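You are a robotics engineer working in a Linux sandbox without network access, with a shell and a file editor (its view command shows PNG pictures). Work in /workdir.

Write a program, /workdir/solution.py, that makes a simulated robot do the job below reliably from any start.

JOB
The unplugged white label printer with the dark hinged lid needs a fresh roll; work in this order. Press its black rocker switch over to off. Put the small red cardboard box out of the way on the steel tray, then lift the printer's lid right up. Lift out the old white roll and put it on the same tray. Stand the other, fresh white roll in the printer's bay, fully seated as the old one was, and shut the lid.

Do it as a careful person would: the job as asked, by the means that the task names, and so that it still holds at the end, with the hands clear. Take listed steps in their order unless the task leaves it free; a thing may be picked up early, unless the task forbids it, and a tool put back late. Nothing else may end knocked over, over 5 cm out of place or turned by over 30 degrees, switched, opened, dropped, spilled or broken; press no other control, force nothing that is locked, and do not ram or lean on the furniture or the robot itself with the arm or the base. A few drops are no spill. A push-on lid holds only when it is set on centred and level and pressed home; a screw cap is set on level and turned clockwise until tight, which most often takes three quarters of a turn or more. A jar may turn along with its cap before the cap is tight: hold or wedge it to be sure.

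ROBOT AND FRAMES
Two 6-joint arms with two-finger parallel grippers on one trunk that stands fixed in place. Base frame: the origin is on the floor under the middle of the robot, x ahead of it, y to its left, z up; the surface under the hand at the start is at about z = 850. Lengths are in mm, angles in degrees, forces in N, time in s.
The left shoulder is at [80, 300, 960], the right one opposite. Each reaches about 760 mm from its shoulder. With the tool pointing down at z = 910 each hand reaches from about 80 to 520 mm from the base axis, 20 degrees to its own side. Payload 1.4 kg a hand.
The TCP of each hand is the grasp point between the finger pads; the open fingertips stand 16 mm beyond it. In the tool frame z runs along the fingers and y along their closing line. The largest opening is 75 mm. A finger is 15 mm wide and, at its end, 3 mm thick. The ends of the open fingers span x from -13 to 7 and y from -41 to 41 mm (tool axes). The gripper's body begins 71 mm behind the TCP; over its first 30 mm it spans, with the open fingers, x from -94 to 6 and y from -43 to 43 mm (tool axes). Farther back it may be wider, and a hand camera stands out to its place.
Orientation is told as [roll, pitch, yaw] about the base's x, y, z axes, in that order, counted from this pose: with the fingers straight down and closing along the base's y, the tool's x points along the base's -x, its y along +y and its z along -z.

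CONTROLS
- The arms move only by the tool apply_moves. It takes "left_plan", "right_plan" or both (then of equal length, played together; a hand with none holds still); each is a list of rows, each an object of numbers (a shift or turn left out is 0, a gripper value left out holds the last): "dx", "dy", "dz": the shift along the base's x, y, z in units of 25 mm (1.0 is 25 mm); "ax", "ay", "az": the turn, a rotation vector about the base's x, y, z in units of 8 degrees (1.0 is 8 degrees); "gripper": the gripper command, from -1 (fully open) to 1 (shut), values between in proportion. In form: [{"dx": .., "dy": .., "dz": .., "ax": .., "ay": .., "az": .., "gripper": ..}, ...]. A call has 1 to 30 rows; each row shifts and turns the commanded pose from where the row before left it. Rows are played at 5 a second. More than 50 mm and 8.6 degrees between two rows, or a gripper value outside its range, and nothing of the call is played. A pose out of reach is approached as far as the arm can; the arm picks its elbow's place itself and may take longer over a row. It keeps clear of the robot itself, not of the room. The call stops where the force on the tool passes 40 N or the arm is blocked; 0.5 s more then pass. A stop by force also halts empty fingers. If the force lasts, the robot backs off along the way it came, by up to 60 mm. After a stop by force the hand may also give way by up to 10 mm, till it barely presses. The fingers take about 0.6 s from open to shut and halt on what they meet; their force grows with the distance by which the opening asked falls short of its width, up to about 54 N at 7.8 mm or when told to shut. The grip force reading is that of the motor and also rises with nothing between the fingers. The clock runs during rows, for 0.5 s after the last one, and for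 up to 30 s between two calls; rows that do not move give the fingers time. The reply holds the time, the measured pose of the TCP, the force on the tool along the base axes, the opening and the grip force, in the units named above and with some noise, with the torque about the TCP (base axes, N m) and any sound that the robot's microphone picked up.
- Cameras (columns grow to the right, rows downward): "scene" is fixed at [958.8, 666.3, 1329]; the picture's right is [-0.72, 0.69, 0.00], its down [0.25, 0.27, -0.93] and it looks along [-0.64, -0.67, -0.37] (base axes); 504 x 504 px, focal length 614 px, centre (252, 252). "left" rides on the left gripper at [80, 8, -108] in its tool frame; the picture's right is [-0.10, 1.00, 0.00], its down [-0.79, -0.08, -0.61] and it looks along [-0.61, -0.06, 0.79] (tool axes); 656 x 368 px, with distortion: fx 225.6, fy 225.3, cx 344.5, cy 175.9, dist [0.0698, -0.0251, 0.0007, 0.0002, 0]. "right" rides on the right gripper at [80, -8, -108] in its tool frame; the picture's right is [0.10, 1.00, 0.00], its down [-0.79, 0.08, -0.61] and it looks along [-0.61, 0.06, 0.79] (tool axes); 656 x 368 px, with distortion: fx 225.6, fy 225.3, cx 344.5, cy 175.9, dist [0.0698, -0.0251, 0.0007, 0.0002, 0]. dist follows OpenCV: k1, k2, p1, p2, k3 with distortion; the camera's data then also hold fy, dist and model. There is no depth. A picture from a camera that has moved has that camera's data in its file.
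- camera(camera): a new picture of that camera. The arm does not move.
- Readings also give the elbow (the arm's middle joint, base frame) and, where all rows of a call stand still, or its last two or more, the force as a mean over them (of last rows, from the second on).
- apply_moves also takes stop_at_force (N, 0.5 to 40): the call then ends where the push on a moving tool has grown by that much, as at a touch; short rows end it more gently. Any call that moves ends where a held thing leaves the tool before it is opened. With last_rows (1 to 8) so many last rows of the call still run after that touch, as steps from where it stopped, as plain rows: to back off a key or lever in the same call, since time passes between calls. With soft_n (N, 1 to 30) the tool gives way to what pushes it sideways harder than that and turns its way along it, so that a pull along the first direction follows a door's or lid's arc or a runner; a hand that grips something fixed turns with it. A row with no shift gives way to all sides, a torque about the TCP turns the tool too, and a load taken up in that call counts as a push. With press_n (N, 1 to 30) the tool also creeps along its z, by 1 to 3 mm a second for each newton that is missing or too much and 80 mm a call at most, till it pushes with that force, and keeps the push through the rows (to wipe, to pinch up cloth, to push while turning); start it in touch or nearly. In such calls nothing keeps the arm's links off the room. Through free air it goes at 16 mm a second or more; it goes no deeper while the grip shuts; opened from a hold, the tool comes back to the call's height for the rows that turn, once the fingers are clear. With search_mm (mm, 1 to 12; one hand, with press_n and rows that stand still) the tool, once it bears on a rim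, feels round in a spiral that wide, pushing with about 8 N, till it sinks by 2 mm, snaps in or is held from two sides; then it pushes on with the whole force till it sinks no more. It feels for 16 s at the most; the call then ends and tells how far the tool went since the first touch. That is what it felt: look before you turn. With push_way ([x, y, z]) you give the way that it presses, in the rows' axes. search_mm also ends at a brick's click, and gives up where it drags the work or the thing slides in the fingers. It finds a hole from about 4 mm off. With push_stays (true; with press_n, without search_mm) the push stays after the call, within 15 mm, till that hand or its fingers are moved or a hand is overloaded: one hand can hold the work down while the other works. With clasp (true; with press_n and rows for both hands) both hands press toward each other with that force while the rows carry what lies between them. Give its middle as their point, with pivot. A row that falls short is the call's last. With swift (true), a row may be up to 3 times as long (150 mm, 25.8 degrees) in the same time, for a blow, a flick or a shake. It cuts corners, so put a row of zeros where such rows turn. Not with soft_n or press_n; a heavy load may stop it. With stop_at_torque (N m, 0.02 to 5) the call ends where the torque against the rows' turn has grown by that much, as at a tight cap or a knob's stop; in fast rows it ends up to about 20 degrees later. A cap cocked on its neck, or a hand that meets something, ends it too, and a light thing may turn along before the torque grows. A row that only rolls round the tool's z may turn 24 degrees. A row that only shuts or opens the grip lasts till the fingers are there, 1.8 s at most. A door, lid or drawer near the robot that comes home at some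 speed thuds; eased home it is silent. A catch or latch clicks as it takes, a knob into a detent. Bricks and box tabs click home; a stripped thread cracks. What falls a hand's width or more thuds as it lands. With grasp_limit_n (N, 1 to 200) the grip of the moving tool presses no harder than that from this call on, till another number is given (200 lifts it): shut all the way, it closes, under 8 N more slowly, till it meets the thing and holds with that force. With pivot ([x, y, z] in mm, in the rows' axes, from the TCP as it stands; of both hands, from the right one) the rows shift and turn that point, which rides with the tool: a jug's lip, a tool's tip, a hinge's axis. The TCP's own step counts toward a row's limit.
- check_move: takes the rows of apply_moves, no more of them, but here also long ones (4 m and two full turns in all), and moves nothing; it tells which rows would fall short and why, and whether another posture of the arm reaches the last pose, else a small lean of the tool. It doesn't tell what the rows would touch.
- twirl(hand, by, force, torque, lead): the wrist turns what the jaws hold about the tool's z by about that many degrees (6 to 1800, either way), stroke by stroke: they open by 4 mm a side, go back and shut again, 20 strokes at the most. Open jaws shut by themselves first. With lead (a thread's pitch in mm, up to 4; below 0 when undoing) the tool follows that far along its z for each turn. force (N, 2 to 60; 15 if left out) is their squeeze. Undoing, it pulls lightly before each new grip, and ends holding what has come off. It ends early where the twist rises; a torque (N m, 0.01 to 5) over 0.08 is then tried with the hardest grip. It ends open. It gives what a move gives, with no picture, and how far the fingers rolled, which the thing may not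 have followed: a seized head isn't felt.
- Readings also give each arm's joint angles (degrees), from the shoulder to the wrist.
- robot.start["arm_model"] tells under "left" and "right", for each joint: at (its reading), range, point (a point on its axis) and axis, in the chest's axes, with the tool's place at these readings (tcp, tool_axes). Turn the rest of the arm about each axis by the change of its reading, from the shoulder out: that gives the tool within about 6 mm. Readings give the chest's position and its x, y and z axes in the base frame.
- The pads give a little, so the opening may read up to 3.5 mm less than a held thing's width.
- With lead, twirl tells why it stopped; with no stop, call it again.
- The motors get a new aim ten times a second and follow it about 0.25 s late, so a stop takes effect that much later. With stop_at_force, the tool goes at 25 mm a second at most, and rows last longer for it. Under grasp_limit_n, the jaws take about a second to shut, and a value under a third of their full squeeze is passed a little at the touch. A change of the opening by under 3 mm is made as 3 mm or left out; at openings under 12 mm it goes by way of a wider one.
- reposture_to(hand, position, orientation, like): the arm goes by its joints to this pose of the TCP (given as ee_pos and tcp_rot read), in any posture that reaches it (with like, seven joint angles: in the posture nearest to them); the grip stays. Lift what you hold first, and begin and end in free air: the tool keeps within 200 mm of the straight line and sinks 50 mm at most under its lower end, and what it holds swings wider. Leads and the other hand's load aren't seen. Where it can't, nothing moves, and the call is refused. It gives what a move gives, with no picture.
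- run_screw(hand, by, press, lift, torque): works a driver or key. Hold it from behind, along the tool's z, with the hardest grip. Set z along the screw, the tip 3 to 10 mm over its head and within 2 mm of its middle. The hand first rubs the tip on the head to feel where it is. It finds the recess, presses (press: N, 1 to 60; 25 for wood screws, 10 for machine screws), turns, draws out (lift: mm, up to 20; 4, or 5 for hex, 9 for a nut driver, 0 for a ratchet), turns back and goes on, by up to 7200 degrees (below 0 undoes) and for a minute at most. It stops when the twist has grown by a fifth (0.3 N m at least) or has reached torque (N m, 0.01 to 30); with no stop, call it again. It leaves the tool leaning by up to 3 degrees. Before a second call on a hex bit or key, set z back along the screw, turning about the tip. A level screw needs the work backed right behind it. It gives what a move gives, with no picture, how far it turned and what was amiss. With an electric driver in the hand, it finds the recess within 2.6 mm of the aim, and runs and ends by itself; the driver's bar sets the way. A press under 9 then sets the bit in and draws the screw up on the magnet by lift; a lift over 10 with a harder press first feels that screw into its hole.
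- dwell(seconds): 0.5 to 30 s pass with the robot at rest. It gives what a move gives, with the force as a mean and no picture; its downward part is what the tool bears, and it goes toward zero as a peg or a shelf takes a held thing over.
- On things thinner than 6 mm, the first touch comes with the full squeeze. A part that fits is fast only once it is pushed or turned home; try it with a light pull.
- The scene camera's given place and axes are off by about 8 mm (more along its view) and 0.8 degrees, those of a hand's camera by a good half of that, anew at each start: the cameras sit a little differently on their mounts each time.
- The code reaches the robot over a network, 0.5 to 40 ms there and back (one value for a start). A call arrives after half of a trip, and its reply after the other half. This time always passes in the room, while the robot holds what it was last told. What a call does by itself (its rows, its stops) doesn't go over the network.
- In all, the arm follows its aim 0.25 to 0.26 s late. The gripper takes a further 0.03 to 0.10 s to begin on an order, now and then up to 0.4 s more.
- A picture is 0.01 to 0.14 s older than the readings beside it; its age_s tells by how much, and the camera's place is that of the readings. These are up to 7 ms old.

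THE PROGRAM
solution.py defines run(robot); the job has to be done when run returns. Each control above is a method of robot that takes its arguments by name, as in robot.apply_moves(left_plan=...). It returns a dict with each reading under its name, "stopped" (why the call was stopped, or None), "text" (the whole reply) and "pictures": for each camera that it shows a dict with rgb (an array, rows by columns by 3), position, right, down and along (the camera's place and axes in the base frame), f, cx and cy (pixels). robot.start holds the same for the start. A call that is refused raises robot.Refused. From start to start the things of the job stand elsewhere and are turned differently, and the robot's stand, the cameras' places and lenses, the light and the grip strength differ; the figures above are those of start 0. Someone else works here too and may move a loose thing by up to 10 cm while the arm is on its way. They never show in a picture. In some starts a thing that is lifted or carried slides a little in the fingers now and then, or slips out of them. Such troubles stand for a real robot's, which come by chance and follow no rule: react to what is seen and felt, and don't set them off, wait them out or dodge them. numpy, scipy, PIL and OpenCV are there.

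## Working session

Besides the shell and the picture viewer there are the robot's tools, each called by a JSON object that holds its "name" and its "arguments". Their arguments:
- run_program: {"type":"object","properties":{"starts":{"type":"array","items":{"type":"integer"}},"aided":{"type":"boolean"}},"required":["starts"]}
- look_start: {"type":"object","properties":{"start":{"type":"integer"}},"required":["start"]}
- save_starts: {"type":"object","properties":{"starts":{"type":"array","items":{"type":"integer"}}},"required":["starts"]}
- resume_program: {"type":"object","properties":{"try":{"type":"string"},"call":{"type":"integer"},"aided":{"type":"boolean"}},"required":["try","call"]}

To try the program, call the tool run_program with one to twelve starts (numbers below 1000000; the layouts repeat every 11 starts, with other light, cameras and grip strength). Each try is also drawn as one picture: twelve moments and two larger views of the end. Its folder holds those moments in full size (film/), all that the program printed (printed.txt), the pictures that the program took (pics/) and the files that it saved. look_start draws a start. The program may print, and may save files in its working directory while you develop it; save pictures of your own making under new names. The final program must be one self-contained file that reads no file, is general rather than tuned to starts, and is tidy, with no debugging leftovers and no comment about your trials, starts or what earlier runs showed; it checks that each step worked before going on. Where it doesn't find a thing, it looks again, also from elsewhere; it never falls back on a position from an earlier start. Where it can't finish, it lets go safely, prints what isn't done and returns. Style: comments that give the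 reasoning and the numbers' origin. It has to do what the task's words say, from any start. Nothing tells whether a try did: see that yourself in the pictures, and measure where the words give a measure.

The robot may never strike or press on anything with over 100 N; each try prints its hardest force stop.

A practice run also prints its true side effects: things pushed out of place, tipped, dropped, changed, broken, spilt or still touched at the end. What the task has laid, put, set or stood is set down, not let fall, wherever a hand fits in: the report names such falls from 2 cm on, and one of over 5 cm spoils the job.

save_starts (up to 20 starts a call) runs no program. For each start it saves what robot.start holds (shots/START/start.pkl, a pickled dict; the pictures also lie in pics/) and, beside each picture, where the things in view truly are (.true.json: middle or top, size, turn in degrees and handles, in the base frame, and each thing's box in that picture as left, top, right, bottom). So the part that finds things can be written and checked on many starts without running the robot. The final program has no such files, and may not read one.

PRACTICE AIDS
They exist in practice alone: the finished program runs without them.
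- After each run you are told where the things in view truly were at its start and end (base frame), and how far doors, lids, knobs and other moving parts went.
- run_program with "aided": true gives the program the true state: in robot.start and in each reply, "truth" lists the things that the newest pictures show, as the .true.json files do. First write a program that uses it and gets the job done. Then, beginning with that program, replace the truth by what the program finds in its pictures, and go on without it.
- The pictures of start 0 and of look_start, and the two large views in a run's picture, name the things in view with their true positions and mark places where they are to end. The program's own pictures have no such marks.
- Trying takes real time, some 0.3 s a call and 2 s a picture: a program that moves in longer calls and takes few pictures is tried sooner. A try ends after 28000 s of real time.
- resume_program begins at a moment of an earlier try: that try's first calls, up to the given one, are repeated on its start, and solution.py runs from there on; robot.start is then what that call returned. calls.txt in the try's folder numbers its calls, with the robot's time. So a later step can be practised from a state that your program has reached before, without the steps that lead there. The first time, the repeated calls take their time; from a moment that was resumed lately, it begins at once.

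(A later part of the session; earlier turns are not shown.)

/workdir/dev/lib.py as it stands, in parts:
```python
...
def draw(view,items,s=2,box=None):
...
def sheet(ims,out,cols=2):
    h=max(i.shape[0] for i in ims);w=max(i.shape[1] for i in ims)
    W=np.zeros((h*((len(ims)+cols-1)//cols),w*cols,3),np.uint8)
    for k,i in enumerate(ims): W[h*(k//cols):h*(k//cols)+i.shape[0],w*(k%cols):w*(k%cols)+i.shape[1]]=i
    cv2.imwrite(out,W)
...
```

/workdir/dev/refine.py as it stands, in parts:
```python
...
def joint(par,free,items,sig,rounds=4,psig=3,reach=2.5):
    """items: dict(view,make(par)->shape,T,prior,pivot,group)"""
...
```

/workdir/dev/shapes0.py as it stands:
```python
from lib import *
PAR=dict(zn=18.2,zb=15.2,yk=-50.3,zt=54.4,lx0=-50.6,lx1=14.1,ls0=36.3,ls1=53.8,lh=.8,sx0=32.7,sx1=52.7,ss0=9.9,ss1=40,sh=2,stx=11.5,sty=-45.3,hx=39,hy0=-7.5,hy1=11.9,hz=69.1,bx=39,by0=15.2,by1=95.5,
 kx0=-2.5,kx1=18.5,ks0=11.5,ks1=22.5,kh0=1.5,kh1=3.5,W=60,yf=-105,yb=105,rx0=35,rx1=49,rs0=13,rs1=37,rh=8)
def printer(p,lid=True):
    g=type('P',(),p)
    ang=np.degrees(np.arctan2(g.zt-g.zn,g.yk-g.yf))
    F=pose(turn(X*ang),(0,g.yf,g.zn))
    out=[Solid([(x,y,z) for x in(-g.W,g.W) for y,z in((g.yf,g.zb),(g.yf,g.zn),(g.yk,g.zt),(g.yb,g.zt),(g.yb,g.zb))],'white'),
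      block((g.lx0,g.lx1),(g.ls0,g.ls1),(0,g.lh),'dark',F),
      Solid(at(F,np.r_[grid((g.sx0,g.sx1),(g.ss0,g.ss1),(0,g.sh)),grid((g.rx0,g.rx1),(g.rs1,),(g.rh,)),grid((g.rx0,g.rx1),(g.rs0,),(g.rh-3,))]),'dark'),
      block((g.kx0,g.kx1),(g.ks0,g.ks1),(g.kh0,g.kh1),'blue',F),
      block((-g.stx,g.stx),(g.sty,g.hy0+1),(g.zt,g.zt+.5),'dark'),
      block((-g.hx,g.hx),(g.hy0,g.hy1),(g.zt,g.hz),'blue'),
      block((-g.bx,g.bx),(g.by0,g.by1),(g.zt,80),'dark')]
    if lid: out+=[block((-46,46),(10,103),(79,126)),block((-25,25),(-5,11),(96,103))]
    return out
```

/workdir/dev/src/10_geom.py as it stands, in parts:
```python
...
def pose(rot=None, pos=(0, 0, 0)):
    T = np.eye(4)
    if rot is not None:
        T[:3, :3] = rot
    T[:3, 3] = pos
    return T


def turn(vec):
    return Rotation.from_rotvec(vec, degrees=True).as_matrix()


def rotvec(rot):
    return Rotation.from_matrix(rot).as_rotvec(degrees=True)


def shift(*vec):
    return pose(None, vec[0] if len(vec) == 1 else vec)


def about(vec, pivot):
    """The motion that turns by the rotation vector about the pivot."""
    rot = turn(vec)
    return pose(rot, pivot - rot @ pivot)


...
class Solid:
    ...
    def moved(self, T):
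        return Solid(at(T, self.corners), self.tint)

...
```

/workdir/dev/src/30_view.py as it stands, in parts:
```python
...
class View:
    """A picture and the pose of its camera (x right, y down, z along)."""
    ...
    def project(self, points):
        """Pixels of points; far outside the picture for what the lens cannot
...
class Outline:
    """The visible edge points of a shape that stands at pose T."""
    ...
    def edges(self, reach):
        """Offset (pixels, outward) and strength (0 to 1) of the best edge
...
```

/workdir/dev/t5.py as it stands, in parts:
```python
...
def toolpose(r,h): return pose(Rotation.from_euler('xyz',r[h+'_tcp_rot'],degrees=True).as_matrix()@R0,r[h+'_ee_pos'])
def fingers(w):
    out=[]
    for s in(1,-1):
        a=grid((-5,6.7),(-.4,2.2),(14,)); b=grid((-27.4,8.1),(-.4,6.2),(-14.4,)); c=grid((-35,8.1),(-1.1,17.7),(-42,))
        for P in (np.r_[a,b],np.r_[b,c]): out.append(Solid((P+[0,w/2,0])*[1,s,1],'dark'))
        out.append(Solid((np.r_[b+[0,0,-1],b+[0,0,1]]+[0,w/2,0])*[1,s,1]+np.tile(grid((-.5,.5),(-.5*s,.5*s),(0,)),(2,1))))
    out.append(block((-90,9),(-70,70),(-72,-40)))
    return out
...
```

View /workdir/pics/m_005_start1.png

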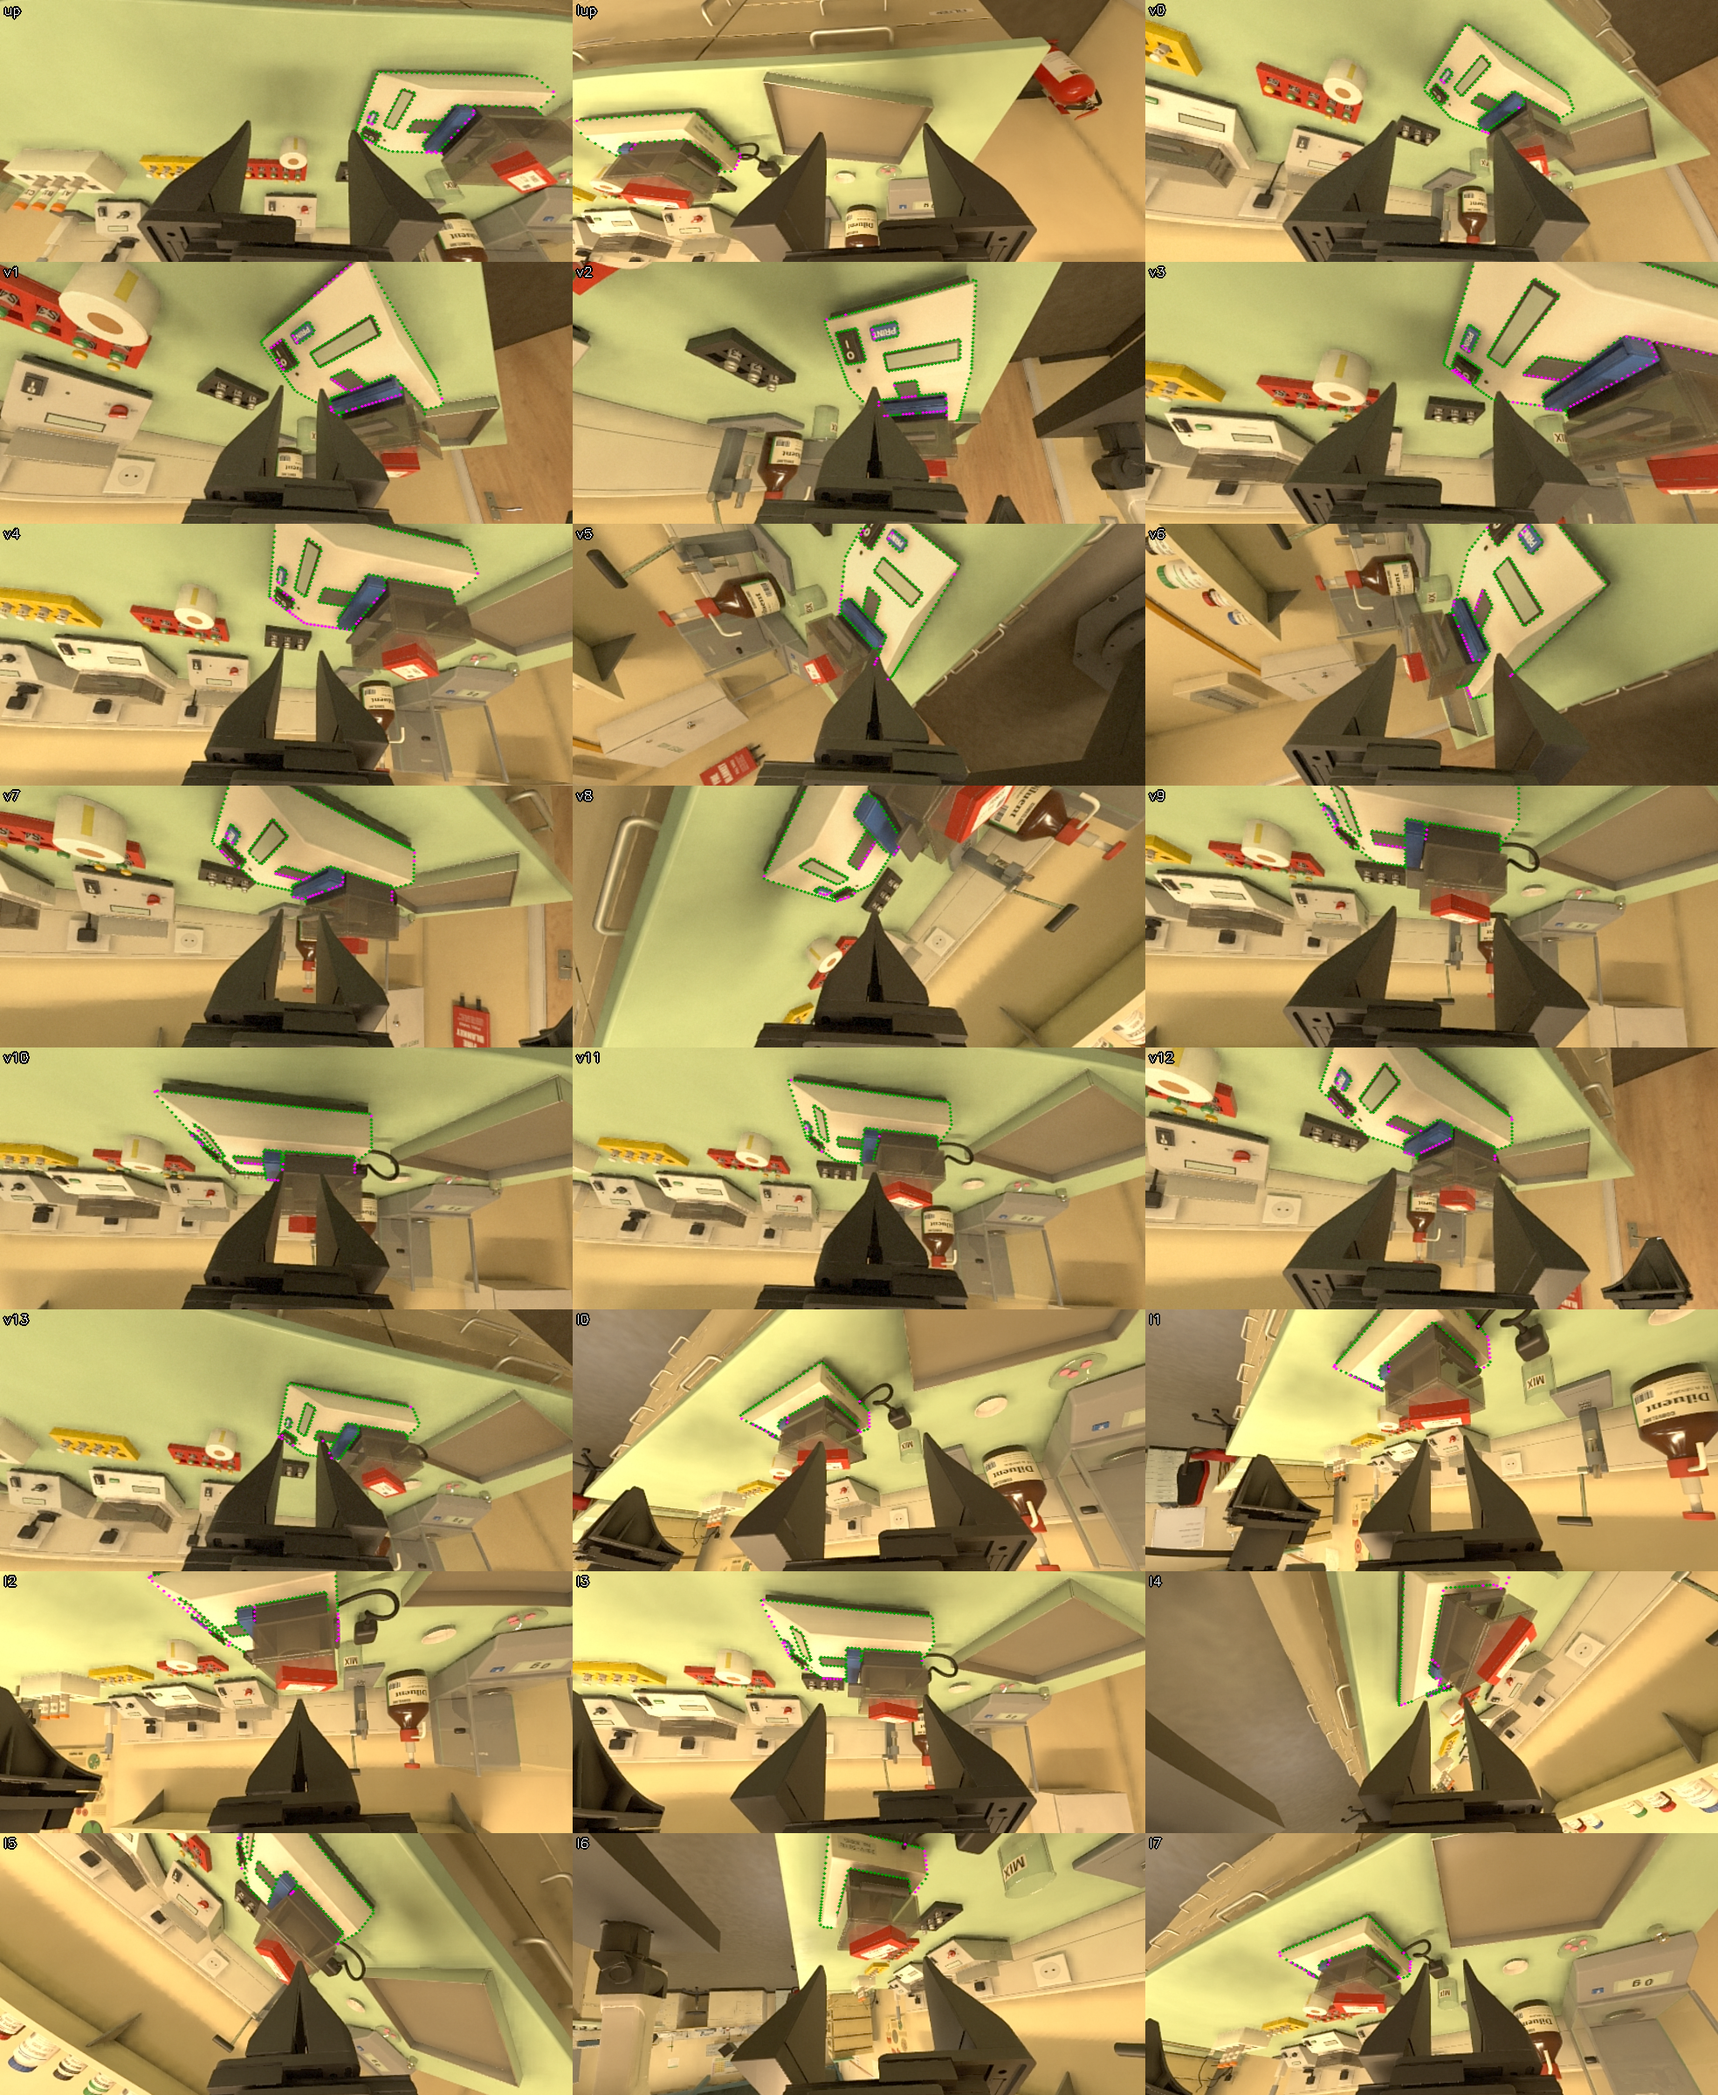

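```bash
cd /workdir/dev && cat > t6.py <<'E'
from t5 import *
O=pickle.load(open('reg.pkl','rb')); items=[]
for k,o in enumerate(O):
    if o['count']<100: continue
    v=View(o['pic']); T=toolpose(o['r'],o['c']); v.others=[s.moved(T) for s in fingers(o['r'][o['c']+'_gripper_width'])]
    items.append(dict(view=v,make=printer,T=o['T'],prior=o['P'],pivot=at(v.pose),group=k,o=o))
free=[k for k in PAR if k not in('W','yf','by1')]
par=joint(PAR,free,items,[4,4,4,6,6,6],rounds=6,reach=4)
par=joint(par,free,items,[4,4,4,6,6,6],rounds=4)
pickle.dump(par,open('par.pkl','wb'))
ims=[]
for it in items:
    o=it['o']
    if o['run']=='005_start2' and o['n'] in('v1','v3','v10','v2'):
        u=it['view'].project(at(it['T'],[0,0,50.]))
        x0=int(np.clip(u[0]-150,0,356))
        ims.append(draw(it['view'],[(printer(par),it['T'])],2.6,(x0,0,x0+300,200)))
sheet(ims,'../pics/m.png')
E
python3 t6.py
```

```text
rms 0.403
rms 0.301
rms 0.279
rms 0.276
rms 0.275
rms 0.275
{'zn': 20.2, 'zb': 16.6, 'yk': -48.4, 'zt': 55.8, 'lx0': -50.8, 'lx1': 14.9, 'ls0': 35.3, 'ls1': 53.2, 'lh': 0.8, 'sx0': 32.6, 'sx1': 53.3, 'ss0': 8.6, 'ss1': 39.8, 'sh': 0.0, 'stx': 12.4, 'sty': -45.8, 'hx': 40.0, 'hy0': -7.1, 'hy1': 12.2, 'hz': 72.0, 'bx': 40.0, 'by0': 16.1, 'by1': 95.5, 'kx0': -3.1, 'kx1': 20.1, 'ks0': 10.5, 'ks1': 21.7, 'kh0': 1.2, 'kh1': 4.9, 'W': 60.0, 'yf': -105.0, 'yb': 105.0, 'rx0': 36.7, 'rx1': 50.5, 'rs0': 12.4, 'rs1': 34.9, 'rh': 8.7}
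{'zn': 0.7, 'zb': 0.7, 'yk': 0.13, 'zt': 0.69, 'lx0': 0.07, 'lx1': 0.1, 'ls0': 0.08, 'ls1': 0.08, 'lh': 0.08, 'sx0': 0.08, 'sx1': 0.27, 'ss0': 0.12, 'ss1': 0.11, 'sh': 0.34, 'stx': 0.05, 'sty': 0.08, 'hx': 0.06, 'hy0': 0.06, 'hy1': 0.09, 'hz': 0.7, 'bx': 0.06, 'by0': 0.12, 'kx0': 0.11, 'kx1': 0.14, 'ks0': 0.09, 'ks1': 0.09, 'kh0': 0.11, 'kh1': 0.13, 'yb': 0.13, 'rx0': 1.66, 'rx1': 0.19, 'rs0': 0.45, 'rs1': 0.34, 'rh': 0.17}
rms 0.274
rms 0.273
rms 0.274
rms 0.273
{'zn': 20.6, 'zb': 17.1, 'yk': -48.4, 'zt': 56.2, 'lx0': -50.7, 'lx1': 14.9, 'ls0': 35.3, 'ls1': 53.3, 'lh': 0.9, 'sx0': 32.4, 'sx1': 53.3, 'ss0': 8.6, 'ss1': 39.8, 'sh': 0.2, 'stx': 12.4, 'sty': -45.8, 'hx': 40.0, 'hy0': -7.1, 'hy1': 12.2, 'hz': 72.4, 'bx': 40.0, 'by0': 16.1, 'by1': 95.5, 'kx0': -3.1, 'kx1': 20.0, 'ks0': 10.5, 'ks1': 21.7, 'kh0': 1.2, 'kh1': 4.9, 'W': 60.0, 'yf': -105.0, 'yb': 105.0, 'rx0': 37.2, 'rx1': 50.5, 'rs0': 12.4, 'rs1': 34.9, 'rh': 8.8}
{'zn': 0.7, 'zb': 0.7, 'yk': 0.13, 'zt': 0.69, 'lx0': 0.07, 'lx1': 0.1, 'ls0': 0.08, 'ls1': 0.08, 'lh': 0.09, 'sx0': 0.12, 'sx1': 0.23, 'ss0': 0.1, 'ss1': 0.11, 'sh': 0.12, 'stx': 0.05, 'sty': 0.08, 'hx': 0.06, 'hy0': 0.06, 'hy1': 0.09, 'hz': 0.7, 'bx': 0.06, 'by0': 0.12, 'kx0': 0.11, 'kx1': 0.14, 'ks0': 0.09, 'ks1': 0.09, 'kh0': 0.12, 'kh1': 0.14, 'yb': 0.13, 'rx0': 1.67, 'rx1': 0.2, 'rs0': 0.44, 'rs1': 0.34, 'rh': 0.17}
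```

View /workdir/pics/m.png

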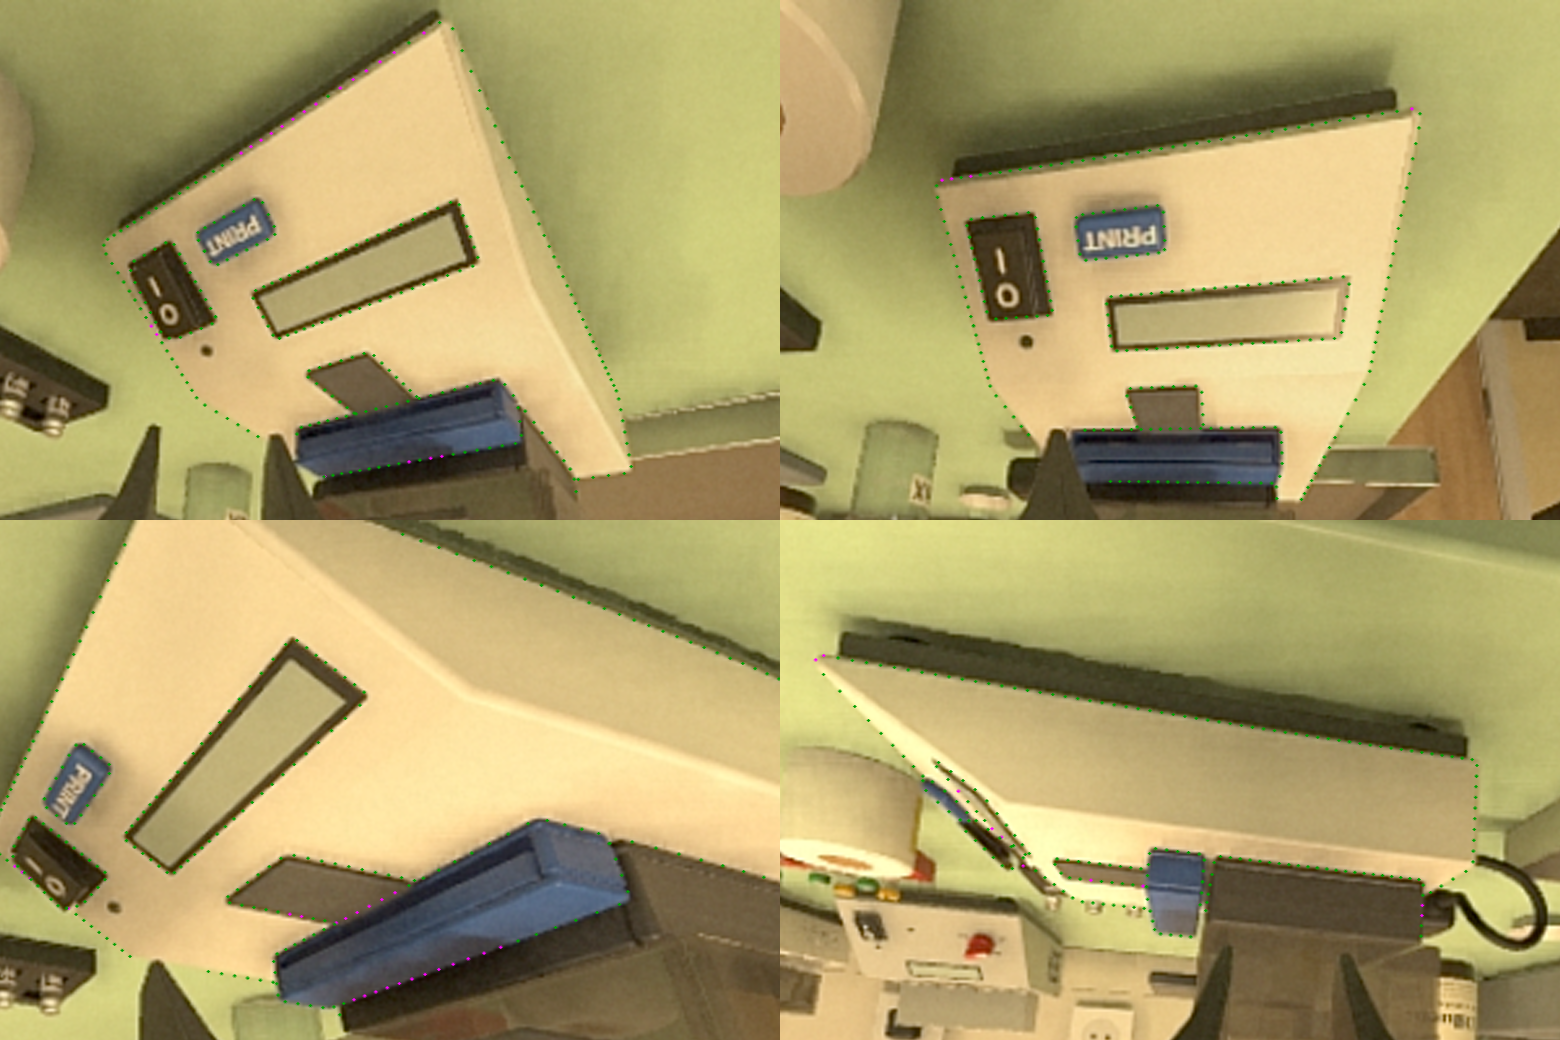

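```bash
cd /workdir/dev && cat > t7.py <<'E'
from t5 import *
par=pickle.load(open('par.pkl','rb')); sh=printer(par)
O=pickle.load(open('reg.pkl','rb'))
def Ry(a): return pose(turn(Y*a))
def Rz(a): return pose(turn(Z*a))
def Rx(a): return pose(turn(X*a))
def chain(hand,q):
    s=1 if hand=='left' else -1
    F=[];A=[]
    T=shift(60,300*s,960)@Rz(-s*q[0]); F.append(at(T)); A.append(-s*T[:3,2])
    T=T@shift(20,0,0)@Ry(q[1]); F.append(at(T)); A.append(T[:3,1])
    T=T@shift(0,0,264)@Ry(q[2]); F.append(at(T)); A.append(T[:3,1])
    T=T@Ry(-13.76)@shift(0,0,252.25)@Ry(13.76+q[3]); F.append(at(T)); A.append(T[:3,1])
    T=T@shift(0,0,74.18)@Rx(-s*(q[4]-90)); F.append(at(T)); A.append(-s*T[:3,0])
    T=T@shift(44,0,0)@Rz(-s*q[5])@shift(-44,0,0) if AX6 else T@Rz(-s*q[5])
    F.append(at(T,(44*AX6,0,0))); A.append(-s*T[:3,2])
    return T@shift(44,0,166.1),np.array(F),np.array(A)
AX6=0
if __name__=='__main__':
  for AX6 in(0,1):
    E=np.array([np.r_[gap(chain(o['c'],np.delete(o['r'][o['c']+'_joint angles'],2))[0],toolpose(o['r'],o['c']))] for o in O]); print(E.mean(0),E.std(0))
  for o in O:
    v=View(o['pic']); T=toolpose(o['r'],o['c']); v.others=[s.moved(T) for s in fingers(o['r'][o['c']+'_gripper_width'])]
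    f=Fit(v,sh,o['T'],[4,4,4,10,10,10],at(v.pose),o['P'],reaches=(3,2,2))
    o['cam']=o['P']@inv(f.pose)@v.pose; o['info']=f.info; o['given']=v.given; o['q']=np.delete(o['r'][o['c']+'_joint angles'],2); o['tool']=T
    o['count']=f.count;o['match']=f.match
  pickle.dump(O,open('reg2.pkl','wb'))
  for o in O[:24]:
    M=inv(o['tool'])@o['given']; print(o['n'],at(M),rotvec(M[:3,:3]),round(o['match'],2),np.sqrt(np.diag(inv(o['info']))))
E
python3 t7.py
```

```text
[-0. -0. -0. -0. -0. -0.] [0.2 0.2 0.3 0.  0.  0. ]
[ 5.3 -5.3  1.6 -0.  -0.  -0. ] [13.5 20.  10.7  0.   0.   0. ]
up [  80.9   -7.6 -108.6] [-30.6 -27.8  81. ] 0.95 [0.5 0.6 0.3 2.6 2.3 3.3]
lup [  79.6    7.3 -108.7] [-28.5 -31.4  91.7] 0.86 [0.6 1.  0.9 9.4 4.1 6.9]
v0 [  80.6   -7.  -108.5] [-30.6 -27.7  81. ] 0.98 [0.5 0.6 0.3 2.5 2.3 2.7]
v1 [  80.2   -6.5 -108.2] [-30.6 -27.7  81. ] 0.94 [0.3 0.3 0.2 1.  0.7 1.1]
v2 [  79.7   -6.6 -108.1] [-30.6 -27.7  81.1] 0.95 [0.3 0.4 0.2 1.3 0.6 1.1]
v3 [  80.6   -7.1 -108.7] [-30.6 -27.7  81. ] 0.91 [0.2 0.2 0.1 0.5 0.6 0.7]
v4 [  80.8   -7.4 -108.7] [-30.7 -27.7  81. ] 0.96 [0.3 0.4 0.2 1.4 1.6 1.7]
v5 [  79.    -7.3 -108.7] [-30.6 -27.7  81. ] 0.96 [0.5 0.5 0.3 2.  1.7 2. ]
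v6 [  79.2   -7.7 -109. ] [-30.6 -27.8  81. ] 0.99 [0.3 0.4 0.2 1.1 0.9 1.3]
v7 [  80.4   -6.9 -108.8] [-30.6 -27.6  81.1] 0.96 [0.2 0.3 0.2 0.7 1.  1.3]
v8 [  80.4   -8.  -108.9] [-30.6 -27.7  81. ] 0.99 [0.4 0.4 0.4 1.1 2.  1.7]
v9 [  80.5   -7.6 -109.1] [-30.7 -27.7  81.1] 0.93 [0.4 0.5 0.4 1.4 2.1 1.8]
v10 [  80.6   -7.6 -108.9] [-30.7 -27.7  81.1] 0.95 [0.2 0.4 0.4 0.8 2.  1.6]
v11 [  80.8   -7.7 -108.9] [-30.6 -27.6  81. ] 0.96 [0.5 0.6 0.5 1.8 3.7 2.5]
v12 [  80.3   -6.9 -108.1] [-30.6 -27.7  81. ] 0.98 [0.2 0.4 0.2 1.  1.1 1.5]
v13 [  81.    -7.2 -108.5] [-30.5 -27.8  81.1] 0.93 [0.6 0.8 0.4 3.  3.8 4.1]
l0 [  79.4    7.2 -108.6] [-28.5 -31.4  91.7] 0.88 [0.5 1.  0.5 5.4 2.3 4. ]
l1 [  78.8    7.4 -108.7] [-28.5 -31.3  91.7] 0.88 [0.4 0.8 0.4 3.5 1.6 2.3]
l2 [  79.2    7.2 -108.5] [-28.5 -31.3  91.8] 0.82 [0.4 0.6 0.4 2.5 2.7 2.2]
l3 [  79.3    7.4 -108.9] [-28.4 -31.4  91.7] 0.95 [0.4 0.7 0.5 2.1 3.2 2.9]
l4 [  79.     8.3 -108.6] [-28.5 -31.4  91.8] 0.74 [0.9 1.8 0.7 8.9 3.2 3.2]
l5 [  80.     6.8 -108.4] [-28.5 -31.4  91.7] 0.93 [0.5 0.8 0.5 2.8 3.  3. ]
l6 [  78.9    7.6 -108.4] [-28.5 -31.4  91.8] 0.88 [0.6 0.7 0.4 3.3 2.7 3. ]
l7 [  79.4    7.  -108.6] [-28.5 -31.3  91.7] 0.84 [0.6 1.  0.6 6.3 3.2 5.3]
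```

```bash
cd /workdir/dev && cat > t8.py <<'E'
from t7 import *
np.set_printoptions(precision=2)
O=pickle.load(open('reg2.pkl','rb'))
def torques(hand,q):
    T,F,A=chain(hand,q)
    pts=[(1,(F[1]+F[2])/2,1.4),(2,(F[2]+F[3])/2,1.0),(3,(F[3]+F[4])/2,.45),(4,at(T,(-44,0,-135)),.4),(5,at(T,(-35,0,-80)),.7)]
    return np.array([sum(m*9.81e-3*np.cross(p-F[j],-Z)@A[j] for k,p,m in pts if k>=j) for j in range(6)])
G={}
for o in O:
    o['tau']=torques(o['c'],o['q'])
    if o['match']>.8: G.setdefault((o['run'],o['c']),[]).append(o)
def res(x,os_,comp=None):
    out=[]
    for o in os_:
        q=o['q']; c=x[12:18] if comp is None else comp
        T0=chain(o['c'],q)[0]; T=chain(o['c'],q+x[:6]+c*o['tau'])[0]
        M=inv(o['tool'])@o['given']
        cam=T@inv(T0)@o['tool']@shift(x[6:9])@M@pose(turn(x[9:12]))
        d,w=gap(o['cam'],cam); Lh=np.linalg.cholesky(o['info']+1e-6*np.eye(6)).T
        out.append(Lh@np.r_[w,d])
    return np.array(out)
if __name__=='__main__':
  for k,os_ in G.items():
    if k[1]=='left': continue
    for mode in('nosag','sag'):
        sig=np.r_[[2.]*6,[4]*3,[.4]*3,np.array([1e-3,.5,.5,1.5,1.5,1.5])*(1 if mode=='sag' else 1e-3)]
        f=least_squares(lambda x:np.r_[res(x,os_).ravel(),x/sig],np.zeros(18),x_scale=sig)
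        r=res(f.x,os_); sd=np.sqrt(np.diag(inv(f.jac.T@f.jac)))
        print(k,mode,'rms',np.sqrt((r**2).mean()).round(2),'dq',f.x[:6],'mt',f.x[6:9],f.x[9:12],'c',f.x[13:],'sd',sd[13:])
    print(np.sqrt((r**2).mean(1)))
  print(np.array([o['tau'] for o in O[:16]]))
E
python3 t8.py
```

```text
('005_start1', 'right') nosag rms 2.63 dq [-0.75 -0.32  0.63 -0.06 -0.52  2.76] mt [-2.35  0.78 -7.24] [ 0.35 -0.17 -0.04] c [-0.  0.  0. -0. -0.] sd [0. 0. 0. 0. 0.]
('005_start1', 'right') sag rms 2.44 dq [-0.68  0.09  0.06  0.19 -0.44  2.75] mt [-1.57  0.68 -6.98] [ 0.18 -0.18 -0.03] c [-0.02  0.02  0.15 -0.18 -2.13] sd [0.01 0.03 0.11 0.23 1.25]
[1.07 3.49 2.92 1.81 3.11 1.47 3.21 0.6  2.93 2.92 1.76 2.33 2.44 2.76 1.57]
('005_start2', 'right') nosag rms 5.52 dq [ 0.46  0.31 -0.59  0.01  0.05 -0.46] mt [12.06 -4.48  2.87] [-1.03  0.17 -0.1 ] c [ 0. -0. -0.  0.  0.] sd [0. 0. 0. 0. 0.]
('005_start2', 'right') sag rms 3.7 dq [ 0.02 -2.75  2.56 -1.79 -0.43 -0.52] mt [ 7.44 -3.37  3.29] [ 0.16  0.21 -0.  ] c [ 0.15 -0.08 -0.1   0.46 -0.16] sd [0.01 0.03 0.1  0.23 1.23]
[1.87 5.31 4.92 3.54 5.22 1.88 3.79 2.71 2.94 2.69 3.35 4.81 4.44 3.34 1.7 ]
('005_start4', 'right') nosag rms 2.69 dq [-0.86 -0.48  0.78 -0.48 -1.15  1.83] mt [ 4.42 -0.11 -0.69] [0.53 0.31 0.4 ] c [ 0.  0.  0. -0. -0.] sd [0. 0. 0. 0. 0.]
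('005_start4', 'right') sag rms 2.61 dq [-0.89 -0.74  0.72 -0.61 -1.18  1.82] mt [ 3.74  0.1  -0.64] [0.71 0.3  0.4 ] c [ 0.03  0.02  0.18 -0.14 -2.63] sd [0.01 0.03 0.09 0.24 1.24]
[2.54 3.54 3.53 2.   2.81 1.57 3.13 1.41 3.24 1.6  2.71 2.58 2.54 2.74 1.97]
('004_start3', 'right') nosag rms 3.17 dq [-1.37  1.52 -0.72  1.94 -2.42 -2.08] mt [-8.2   2.17 -6.11] [ 1.1  -0.62 -0.83] c [-0.  0.  0. -0. -0.] sd [0. 0. 0. 0. 0.]
('004_start3', 'right') sag rms 2.61 dq [-1.32  2.87 -2.59  2.3  -1.83 -2.1 ] mt [-3.8   2.79 -2.44] [ 0.68 -0.31 -0.51] c [-0.12  0.11  0.63 -1.09 -0.04] sd [0.01 0.08 0.15 0.46 1.5 ]
[2.43 1.54 2.3  4.6  2.08 2.34 2.96 1.52 2.   3.33 2.33 2.42]
[[ 0.    6.41  5.32  0.35  0.   -0.  ]
 [ 0.    4.11  5.3   0.35 -0.    0.  ]
 [ 0.    6.6   5.5   0.61  0.06  0.  ]
 [ 0.    8.25  5.75  0.68  0.14  0.  ]
 [ 0.    9.19  5.54  0.47  0.29  0.  ]
 [ 0.    8.42  5.8   0.77 -0.02 -0.  ]
 [ 0.    6.13  5.94  0.89 -0.06 -0.  ]
 [ 0.    2.93  6.28  1.27 -0.04  0.05]
 [ 0.    3.07  5.74  1.58 -0.02  0.06]
 [ 0.    4.54  6.2   1.24  0.04  0.  ]
 [ 0.    3.98  6.24  1.26  0.08 -0.04]
 [ 0.    6.15  6.07  1.   -0.19 -0.  ]
 [ 0.    5.99  5.89  0.93 -0.24 -0.  ]
 [ 0.    5.66  5.75  0.73 -0.2   0.  ]
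 [ 0.    4.74  6.17  1.11  0.09  0.  ]
 [ 0.    5.2   5.42  0.51 -0.03 -0.  ]]
```

```bash
cd /workdir/dev && cat > t9.py <<'E'
from t8 import *
par=pickle.load(open('par.pkl','rb')); sh=printer(par)
# per-run intrinsics from edge residuals
for k,os_ in G.items():
    if k[1]=='left': continue
    obs=[]
    for o in os_:
        v=View(o['pic']); v.others=[s.moved(o['tool']) for s in fingers(o['r'][o['c']+'_gripper_width'])]; v.pose=o['cam']
        ol=Outline(v,sh,o['P']); off,st=ol.edges(2); g=(st>.4)&(abs(off)<1.2)
        obs.append((v,ol.points[g],ol.pixels[g]+ol.normals[g]*off[g,None],ol.normals[g],v.focal.copy(),v.centre.copy(),v.dist.copy(),o))
    def rs(x):
        out=[]
        for i,(v,P3,px,n,f,c,d,o) in enumerate(obs):
            y=x[5+6*i:][:6]; v.pose=shift(y[3:])@about(y[:3],at(o['cam']))@o['cam']
            v.focal=f*(1+x[0]/100)*np.array([1,1+x[4]/100]); v.centre=c+x[1:3]; v.dist=d+np.r_[x[3]/100,0,0,0,0]
            out.append(((v.project(P3)-px)*n).sum(1))
        return np.concatenate(out)
    x0=np.zeros(5+6*len(obs)); f=least_squares(rs,x0); sd=np.sqrt(np.diag(inv(f.jac.T@f.jac)))*f.fun.std()
    print(k,rs(x0).std().round(3),f.fun.std().round(3),f.x[:5],sd[:5],obs[0][4],obs[0][5])
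E
python3 t9.py
cat > t10.py <<'E'
from t8 import *
from t4 import ik,g as GG
E
python3 - <<'E'
import os,sys
os.chdir('/workdir/dev'); sys.path.insert(0,'.')
from t8 import *
for k,os_ in G.items():
    if k[1]=='left': continue
    sig=np.r_[[2.]*6,[4]*3,[.4]*3,np.array([1e-3,.5,.5,1.5,1.5,1.5])*1e-3]
    f=least_squares(lambda x:np.r_[res(x,os_).ravel(),x/sig],np.zeros(18),x_scale=sig); x=f.x
    print(k); prev=None
    for o in os_:
        q=o['q'];T0=chain(o['c'],q)[0]; T=chain(o['c'],q+x[:6])[0]; M=inv(o['tool'])@o['given']
        Tm=T@inv(T0)@o['tool']; Tt=o['cam']@inv(shift(x[6:9])@M@pose(turn(x[9:12])))
        T_,F,A=chain(o['c'],q); J=np.r_[np.radians(np.cross(A,at(T_)-F)).T,A.T]
        d,w=gap(Tm,Tt)
        print(o['n'],'tcp res',d,w,'raw',gap(o['tool'],Tt)[0],'as joints',np.linalg.solve(J,np.r_[d,w]),'' if prev is None else np.sign(q-prev).astype(int)); prev=q
    if k[0]=='005_start2': break
E
```

```text
('005_start1', 'right') 0.315 0.303 [-1.04 -0.43 -0.47 -0.27  0.17] [0.1  0.13 0.37 0.06 0.1 ] [225.6 225.3] [344.5 175.9]
('005_start2', 'right') 0.331 0.313 [-1.05 -0.48 -0.43 -0.26  0.08] [0.11 0.14 0.31 0.07 0.09] [225.6 225.3] [344.5 175.9]
('005_start4', 'right') 0.314 0.303 [-0.93 -0.52 -0.53 -0.24  0.1 ] [0.1  0.13 0.33 0.06 0.09] [225.6 225.3] [344.5 175.9]
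('004_start3', 'right') 0.332 0.323 [-0.18 -0.48  1.08 -0.34 -0.09] [0.15 0.17 0.42 0.06 0.11] [225.6 225.3] [344.5 175.9]
('005_start1', 'right')
up tcp res [-0.79 -0.93  0.81] [-0.08 -0.56  0.2 ] raw [-3.   -1.42 -0.37] as joints [-0.12 -0.69  0.63 -0.51 -0.   -0.34] 
v0 tcp res [-1.74 -2.2   1.57] [-0.14 -0.34 -0.12] raw [-4.16 -3.78  0.29] as joints [-0.2  -0.69  0.48 -0.07  0.15 -0.16] [ 1  0 -1 -1 -1 -1]
v1 tcp res [-0.14 -1.28  0.82] [-0.1  -0.15 -0.18] raw [-3.06 -4.09 -0.2 ] as joints [-0.11 -0.23  0.14 -0.04  0.15  0.01] [ 1  1  1 -1 -1 -1]
v2 tcp res [0.45 0.38 0.28] [-0.2   0.35  0.25] raw [-2.88 -3.26 -0.2 ] as joints [ 0.08  0.54 -0.97  0.91  0.09 -0.23] [-1  1 -1  1 -1 -1]
v3 tcp res [ 0.39 -0.2  -0.09] [ 0.02 -0.41 -0.08] raw [-1.53 -2.73 -1.31] as joints [ 0.   -0.27  0.51 -0.65  0.11  0.03] [ 1 -1  1 -1  1  1]
v4 tcp res [-1.98 -1.04  0.01] [ 0.17 -0.77  0.13] raw [-3.27 -2.97 -1.78] as joints [ 0.01 -1.18  1.52 -1.14  0.04 -0.18] [ 1 -1  1  1  1  1]
v5 tcp res [-1.61 -0.32  1.57] [-0.34  0.15  0.38] raw [-3.81 -4.44 -2.98] as joints [ 0.03 -0.36 -0.33  0.99 -0.13 -0.4 ] [ 1 -1  1 -1 -1 -1]
v6 tcp res [ 1.25 -0.18 -0.36] [-0.02  0.22  0.28] raw [-0.22 -4.55 -5.04] as joints [-0.44  0.22 -0.26  0.24 -0.71 -0.15] [ 1  1  1 -1  1 -1]
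v7 tcp res [-1.28  0.71  0.15] [-0.08 -0.19  0.11] raw [-3.39 -1.41 -2.05] as joints [ 0.28 -0.31  0.29 -0.13  0.23 -0.  ] [-1  1 -1  1 -1  1]
v8 tcp res [-1.03  1.65  0.23] [-0.13 -0.32  0.22] raw [-1.28 -0.97 -0.38] as joints [ 0.42 -0.26  0.28 -0.29  0.28 -0.02] [-1 -1  1  1  1  1]
v9 tcp res [-3.15  0.69 -0.02] [-0.31 -0.74  0.11] raw [-2.86 -1.71 -2.15] as joints [ 0.79 -0.66  0.96 -0.59  1.    0.06] [ 1  1 -1  1  1 -1]
v10 tcp res [-2.12  0.23  0.3 ] [-0.4  -0.57  0.21] raw [-1.87 -2.33 -1.84] as joints [ 0.59 -0.39  0.53 -0.3   0.78 -0.12] [ 1  1  1 -1  1  1]
v11 tcp res [-3.9   0.3   0.57] [-0.28 -0.78  0.54] raw [-3.88 -1.56 -1.43] as joints [ 0.86 -0.99  1.09 -0.5   0.8  -0.07] [-1 -1 -1  1 -1  1]
v12 tcp res [-2.53 -0.15  0.16] [-0.07 -0.27  0.12] raw [-4.64 -2.3  -1.83] as joints [ 0.25 -0.68  0.63 -0.16  0.22 -0.03] [-1 -1  1 -1 -1 -1]
v13 tcp res [-2.57 -1.39  0.12] [ 0.05 -0.84  0.57] raw [-4.03 -2.31 -1.4 ] as joints [ 0.06 -1.39  1.47 -0.91  0.08 -0.57] [-1  1 -1  1  1  1]
('005_start2', 'right')
up tcp res [-2.69  0.09  1.39] [-0.23  0.29 -0.67] raw [-0.33  2.12  2.55] as joints [ 0.14 -0.26 -0.05  0.6   0.43  0.72] 
v0 tcp res [-3.97 -1.58  2.12] [-0.75 -0.31 -1.06] raw [-1.9   1.24  3.13] as joints [ 0.2  -1.29  1.27 -0.44  1.19  0.9 ] [ 1  1 -1 -1 -1 -1]
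v1 tcp res [-3.23 -2.11  1.07] [-0.86 -0.58 -1.14] raw [-1.09  1.35  1.98] as joints [ 0.19 -1.58  2.18 -1.41  1.36  0.89] [ 1  1  1 -1 -1 -1]
v2 tcp res [-3.13  0.13  0.82] [-1.19 -0.66 -0.48] raw [-1.17  3.76  1.32] as joints [ 0.46 -2.01  3.05 -2.08  1.39  0.74] [-1  1 -1  1 -1 -1]
v3 tcp res [-2.01 -2.67  0.39] [-0.07 -0.12 -0.89] raw [0.13 0.88 1.4 ] as joints [-0.2  -0.66  0.93 -0.4   0.41  0.55] [ 1 -1  1 -1  1  1]
v4 tcp res [-3.41 -0.5   1.51] [ 0.08 -0.32 -0.81] raw [-1.69  2.73  3.05] as joints [ 0.16 -1.02  0.97 -0.26  0.54  0.8 ] [ 1 -1  1  1  1  1]
v5 tcp res [-7.64  1.51  2.27] [-0.56 -1.6  -1.61] raw [-5.69  4.96  5.08] as joints [ 2.   -2.56  2.45 -1.69  3.31  1.74] [ 1 -1  1 -1 -1 -1]
v6 tcp res [-7.73 -0.41  3.75] [-0.08 -1.4  -2.01] raw [-5.9   3.26  6.51] as joints [ 1.8  -2.13  2.14 -1.59  3.72  0.98] [ 1  1  1 -1 -1  1]
v7 tcp res [-4.53  1.45  3.1 ] [-0.46 -0.3  -0.77] raw [-2.55  4.59  5.15] as joints [ 0.88 -1.35  0.65  0.29  1.58  0.74] [-1  1 -1  1 -1  1]
v8 tcp res [-3.87 -1.21  3.16] [ 0.62 -0.62  0.29] raw [-2.21  1.72  4.99] as joints [-0.54 -1.23  0.95 -0.33 -1.02 -0.11] [-1 -1  1 -1  1  1]
v9 tcp res [-1.25  2.57  2.52] [-0.06  0.25 -1.03] raw [-0.65  6.29  4.4 ] as joints [ 0.71  0.46 -1.26  1.39  1.14  1.36] [ 1  1 -1  1  1 -1]
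v10 tcp res [-2.7   1.59  2.42] [ 0.22  0.25 -0.69] raw [-1.92  5.47  4.23] as joints [ 0.52 -0.19 -0.54  1.22  0.55  1.2 ] [ 1 -1  1 -1  1  1]
v11 tcp res [-2.78  3.89  1.94] [ 0.17  0.19 -0.59] raw [-1.99  7.22  3.67] as joints [ 0.86  0.19 -0.75  0.99  0.58  1.39] [-1 -1 -1  1 -1 -1]
v12 tcp res [-4.89  1.77  2.52] [-0.52 -0.51 -0.73] raw [-3.15  4.88  4.45] as joints [ 0.99 -1.46  0.98 -0.2   1.61  0.91] [-1 -1  1 -1 -1 -1]
v13 tcp res [-2.33  2.07  1.1 ] [-0.1   0.11 -0.51] raw [-0.54  4.64  2.37] as joints [ 0.51 -0.23 -0.02  0.38  0.42  0.94] [-1  1 -1  1  1  1]
```

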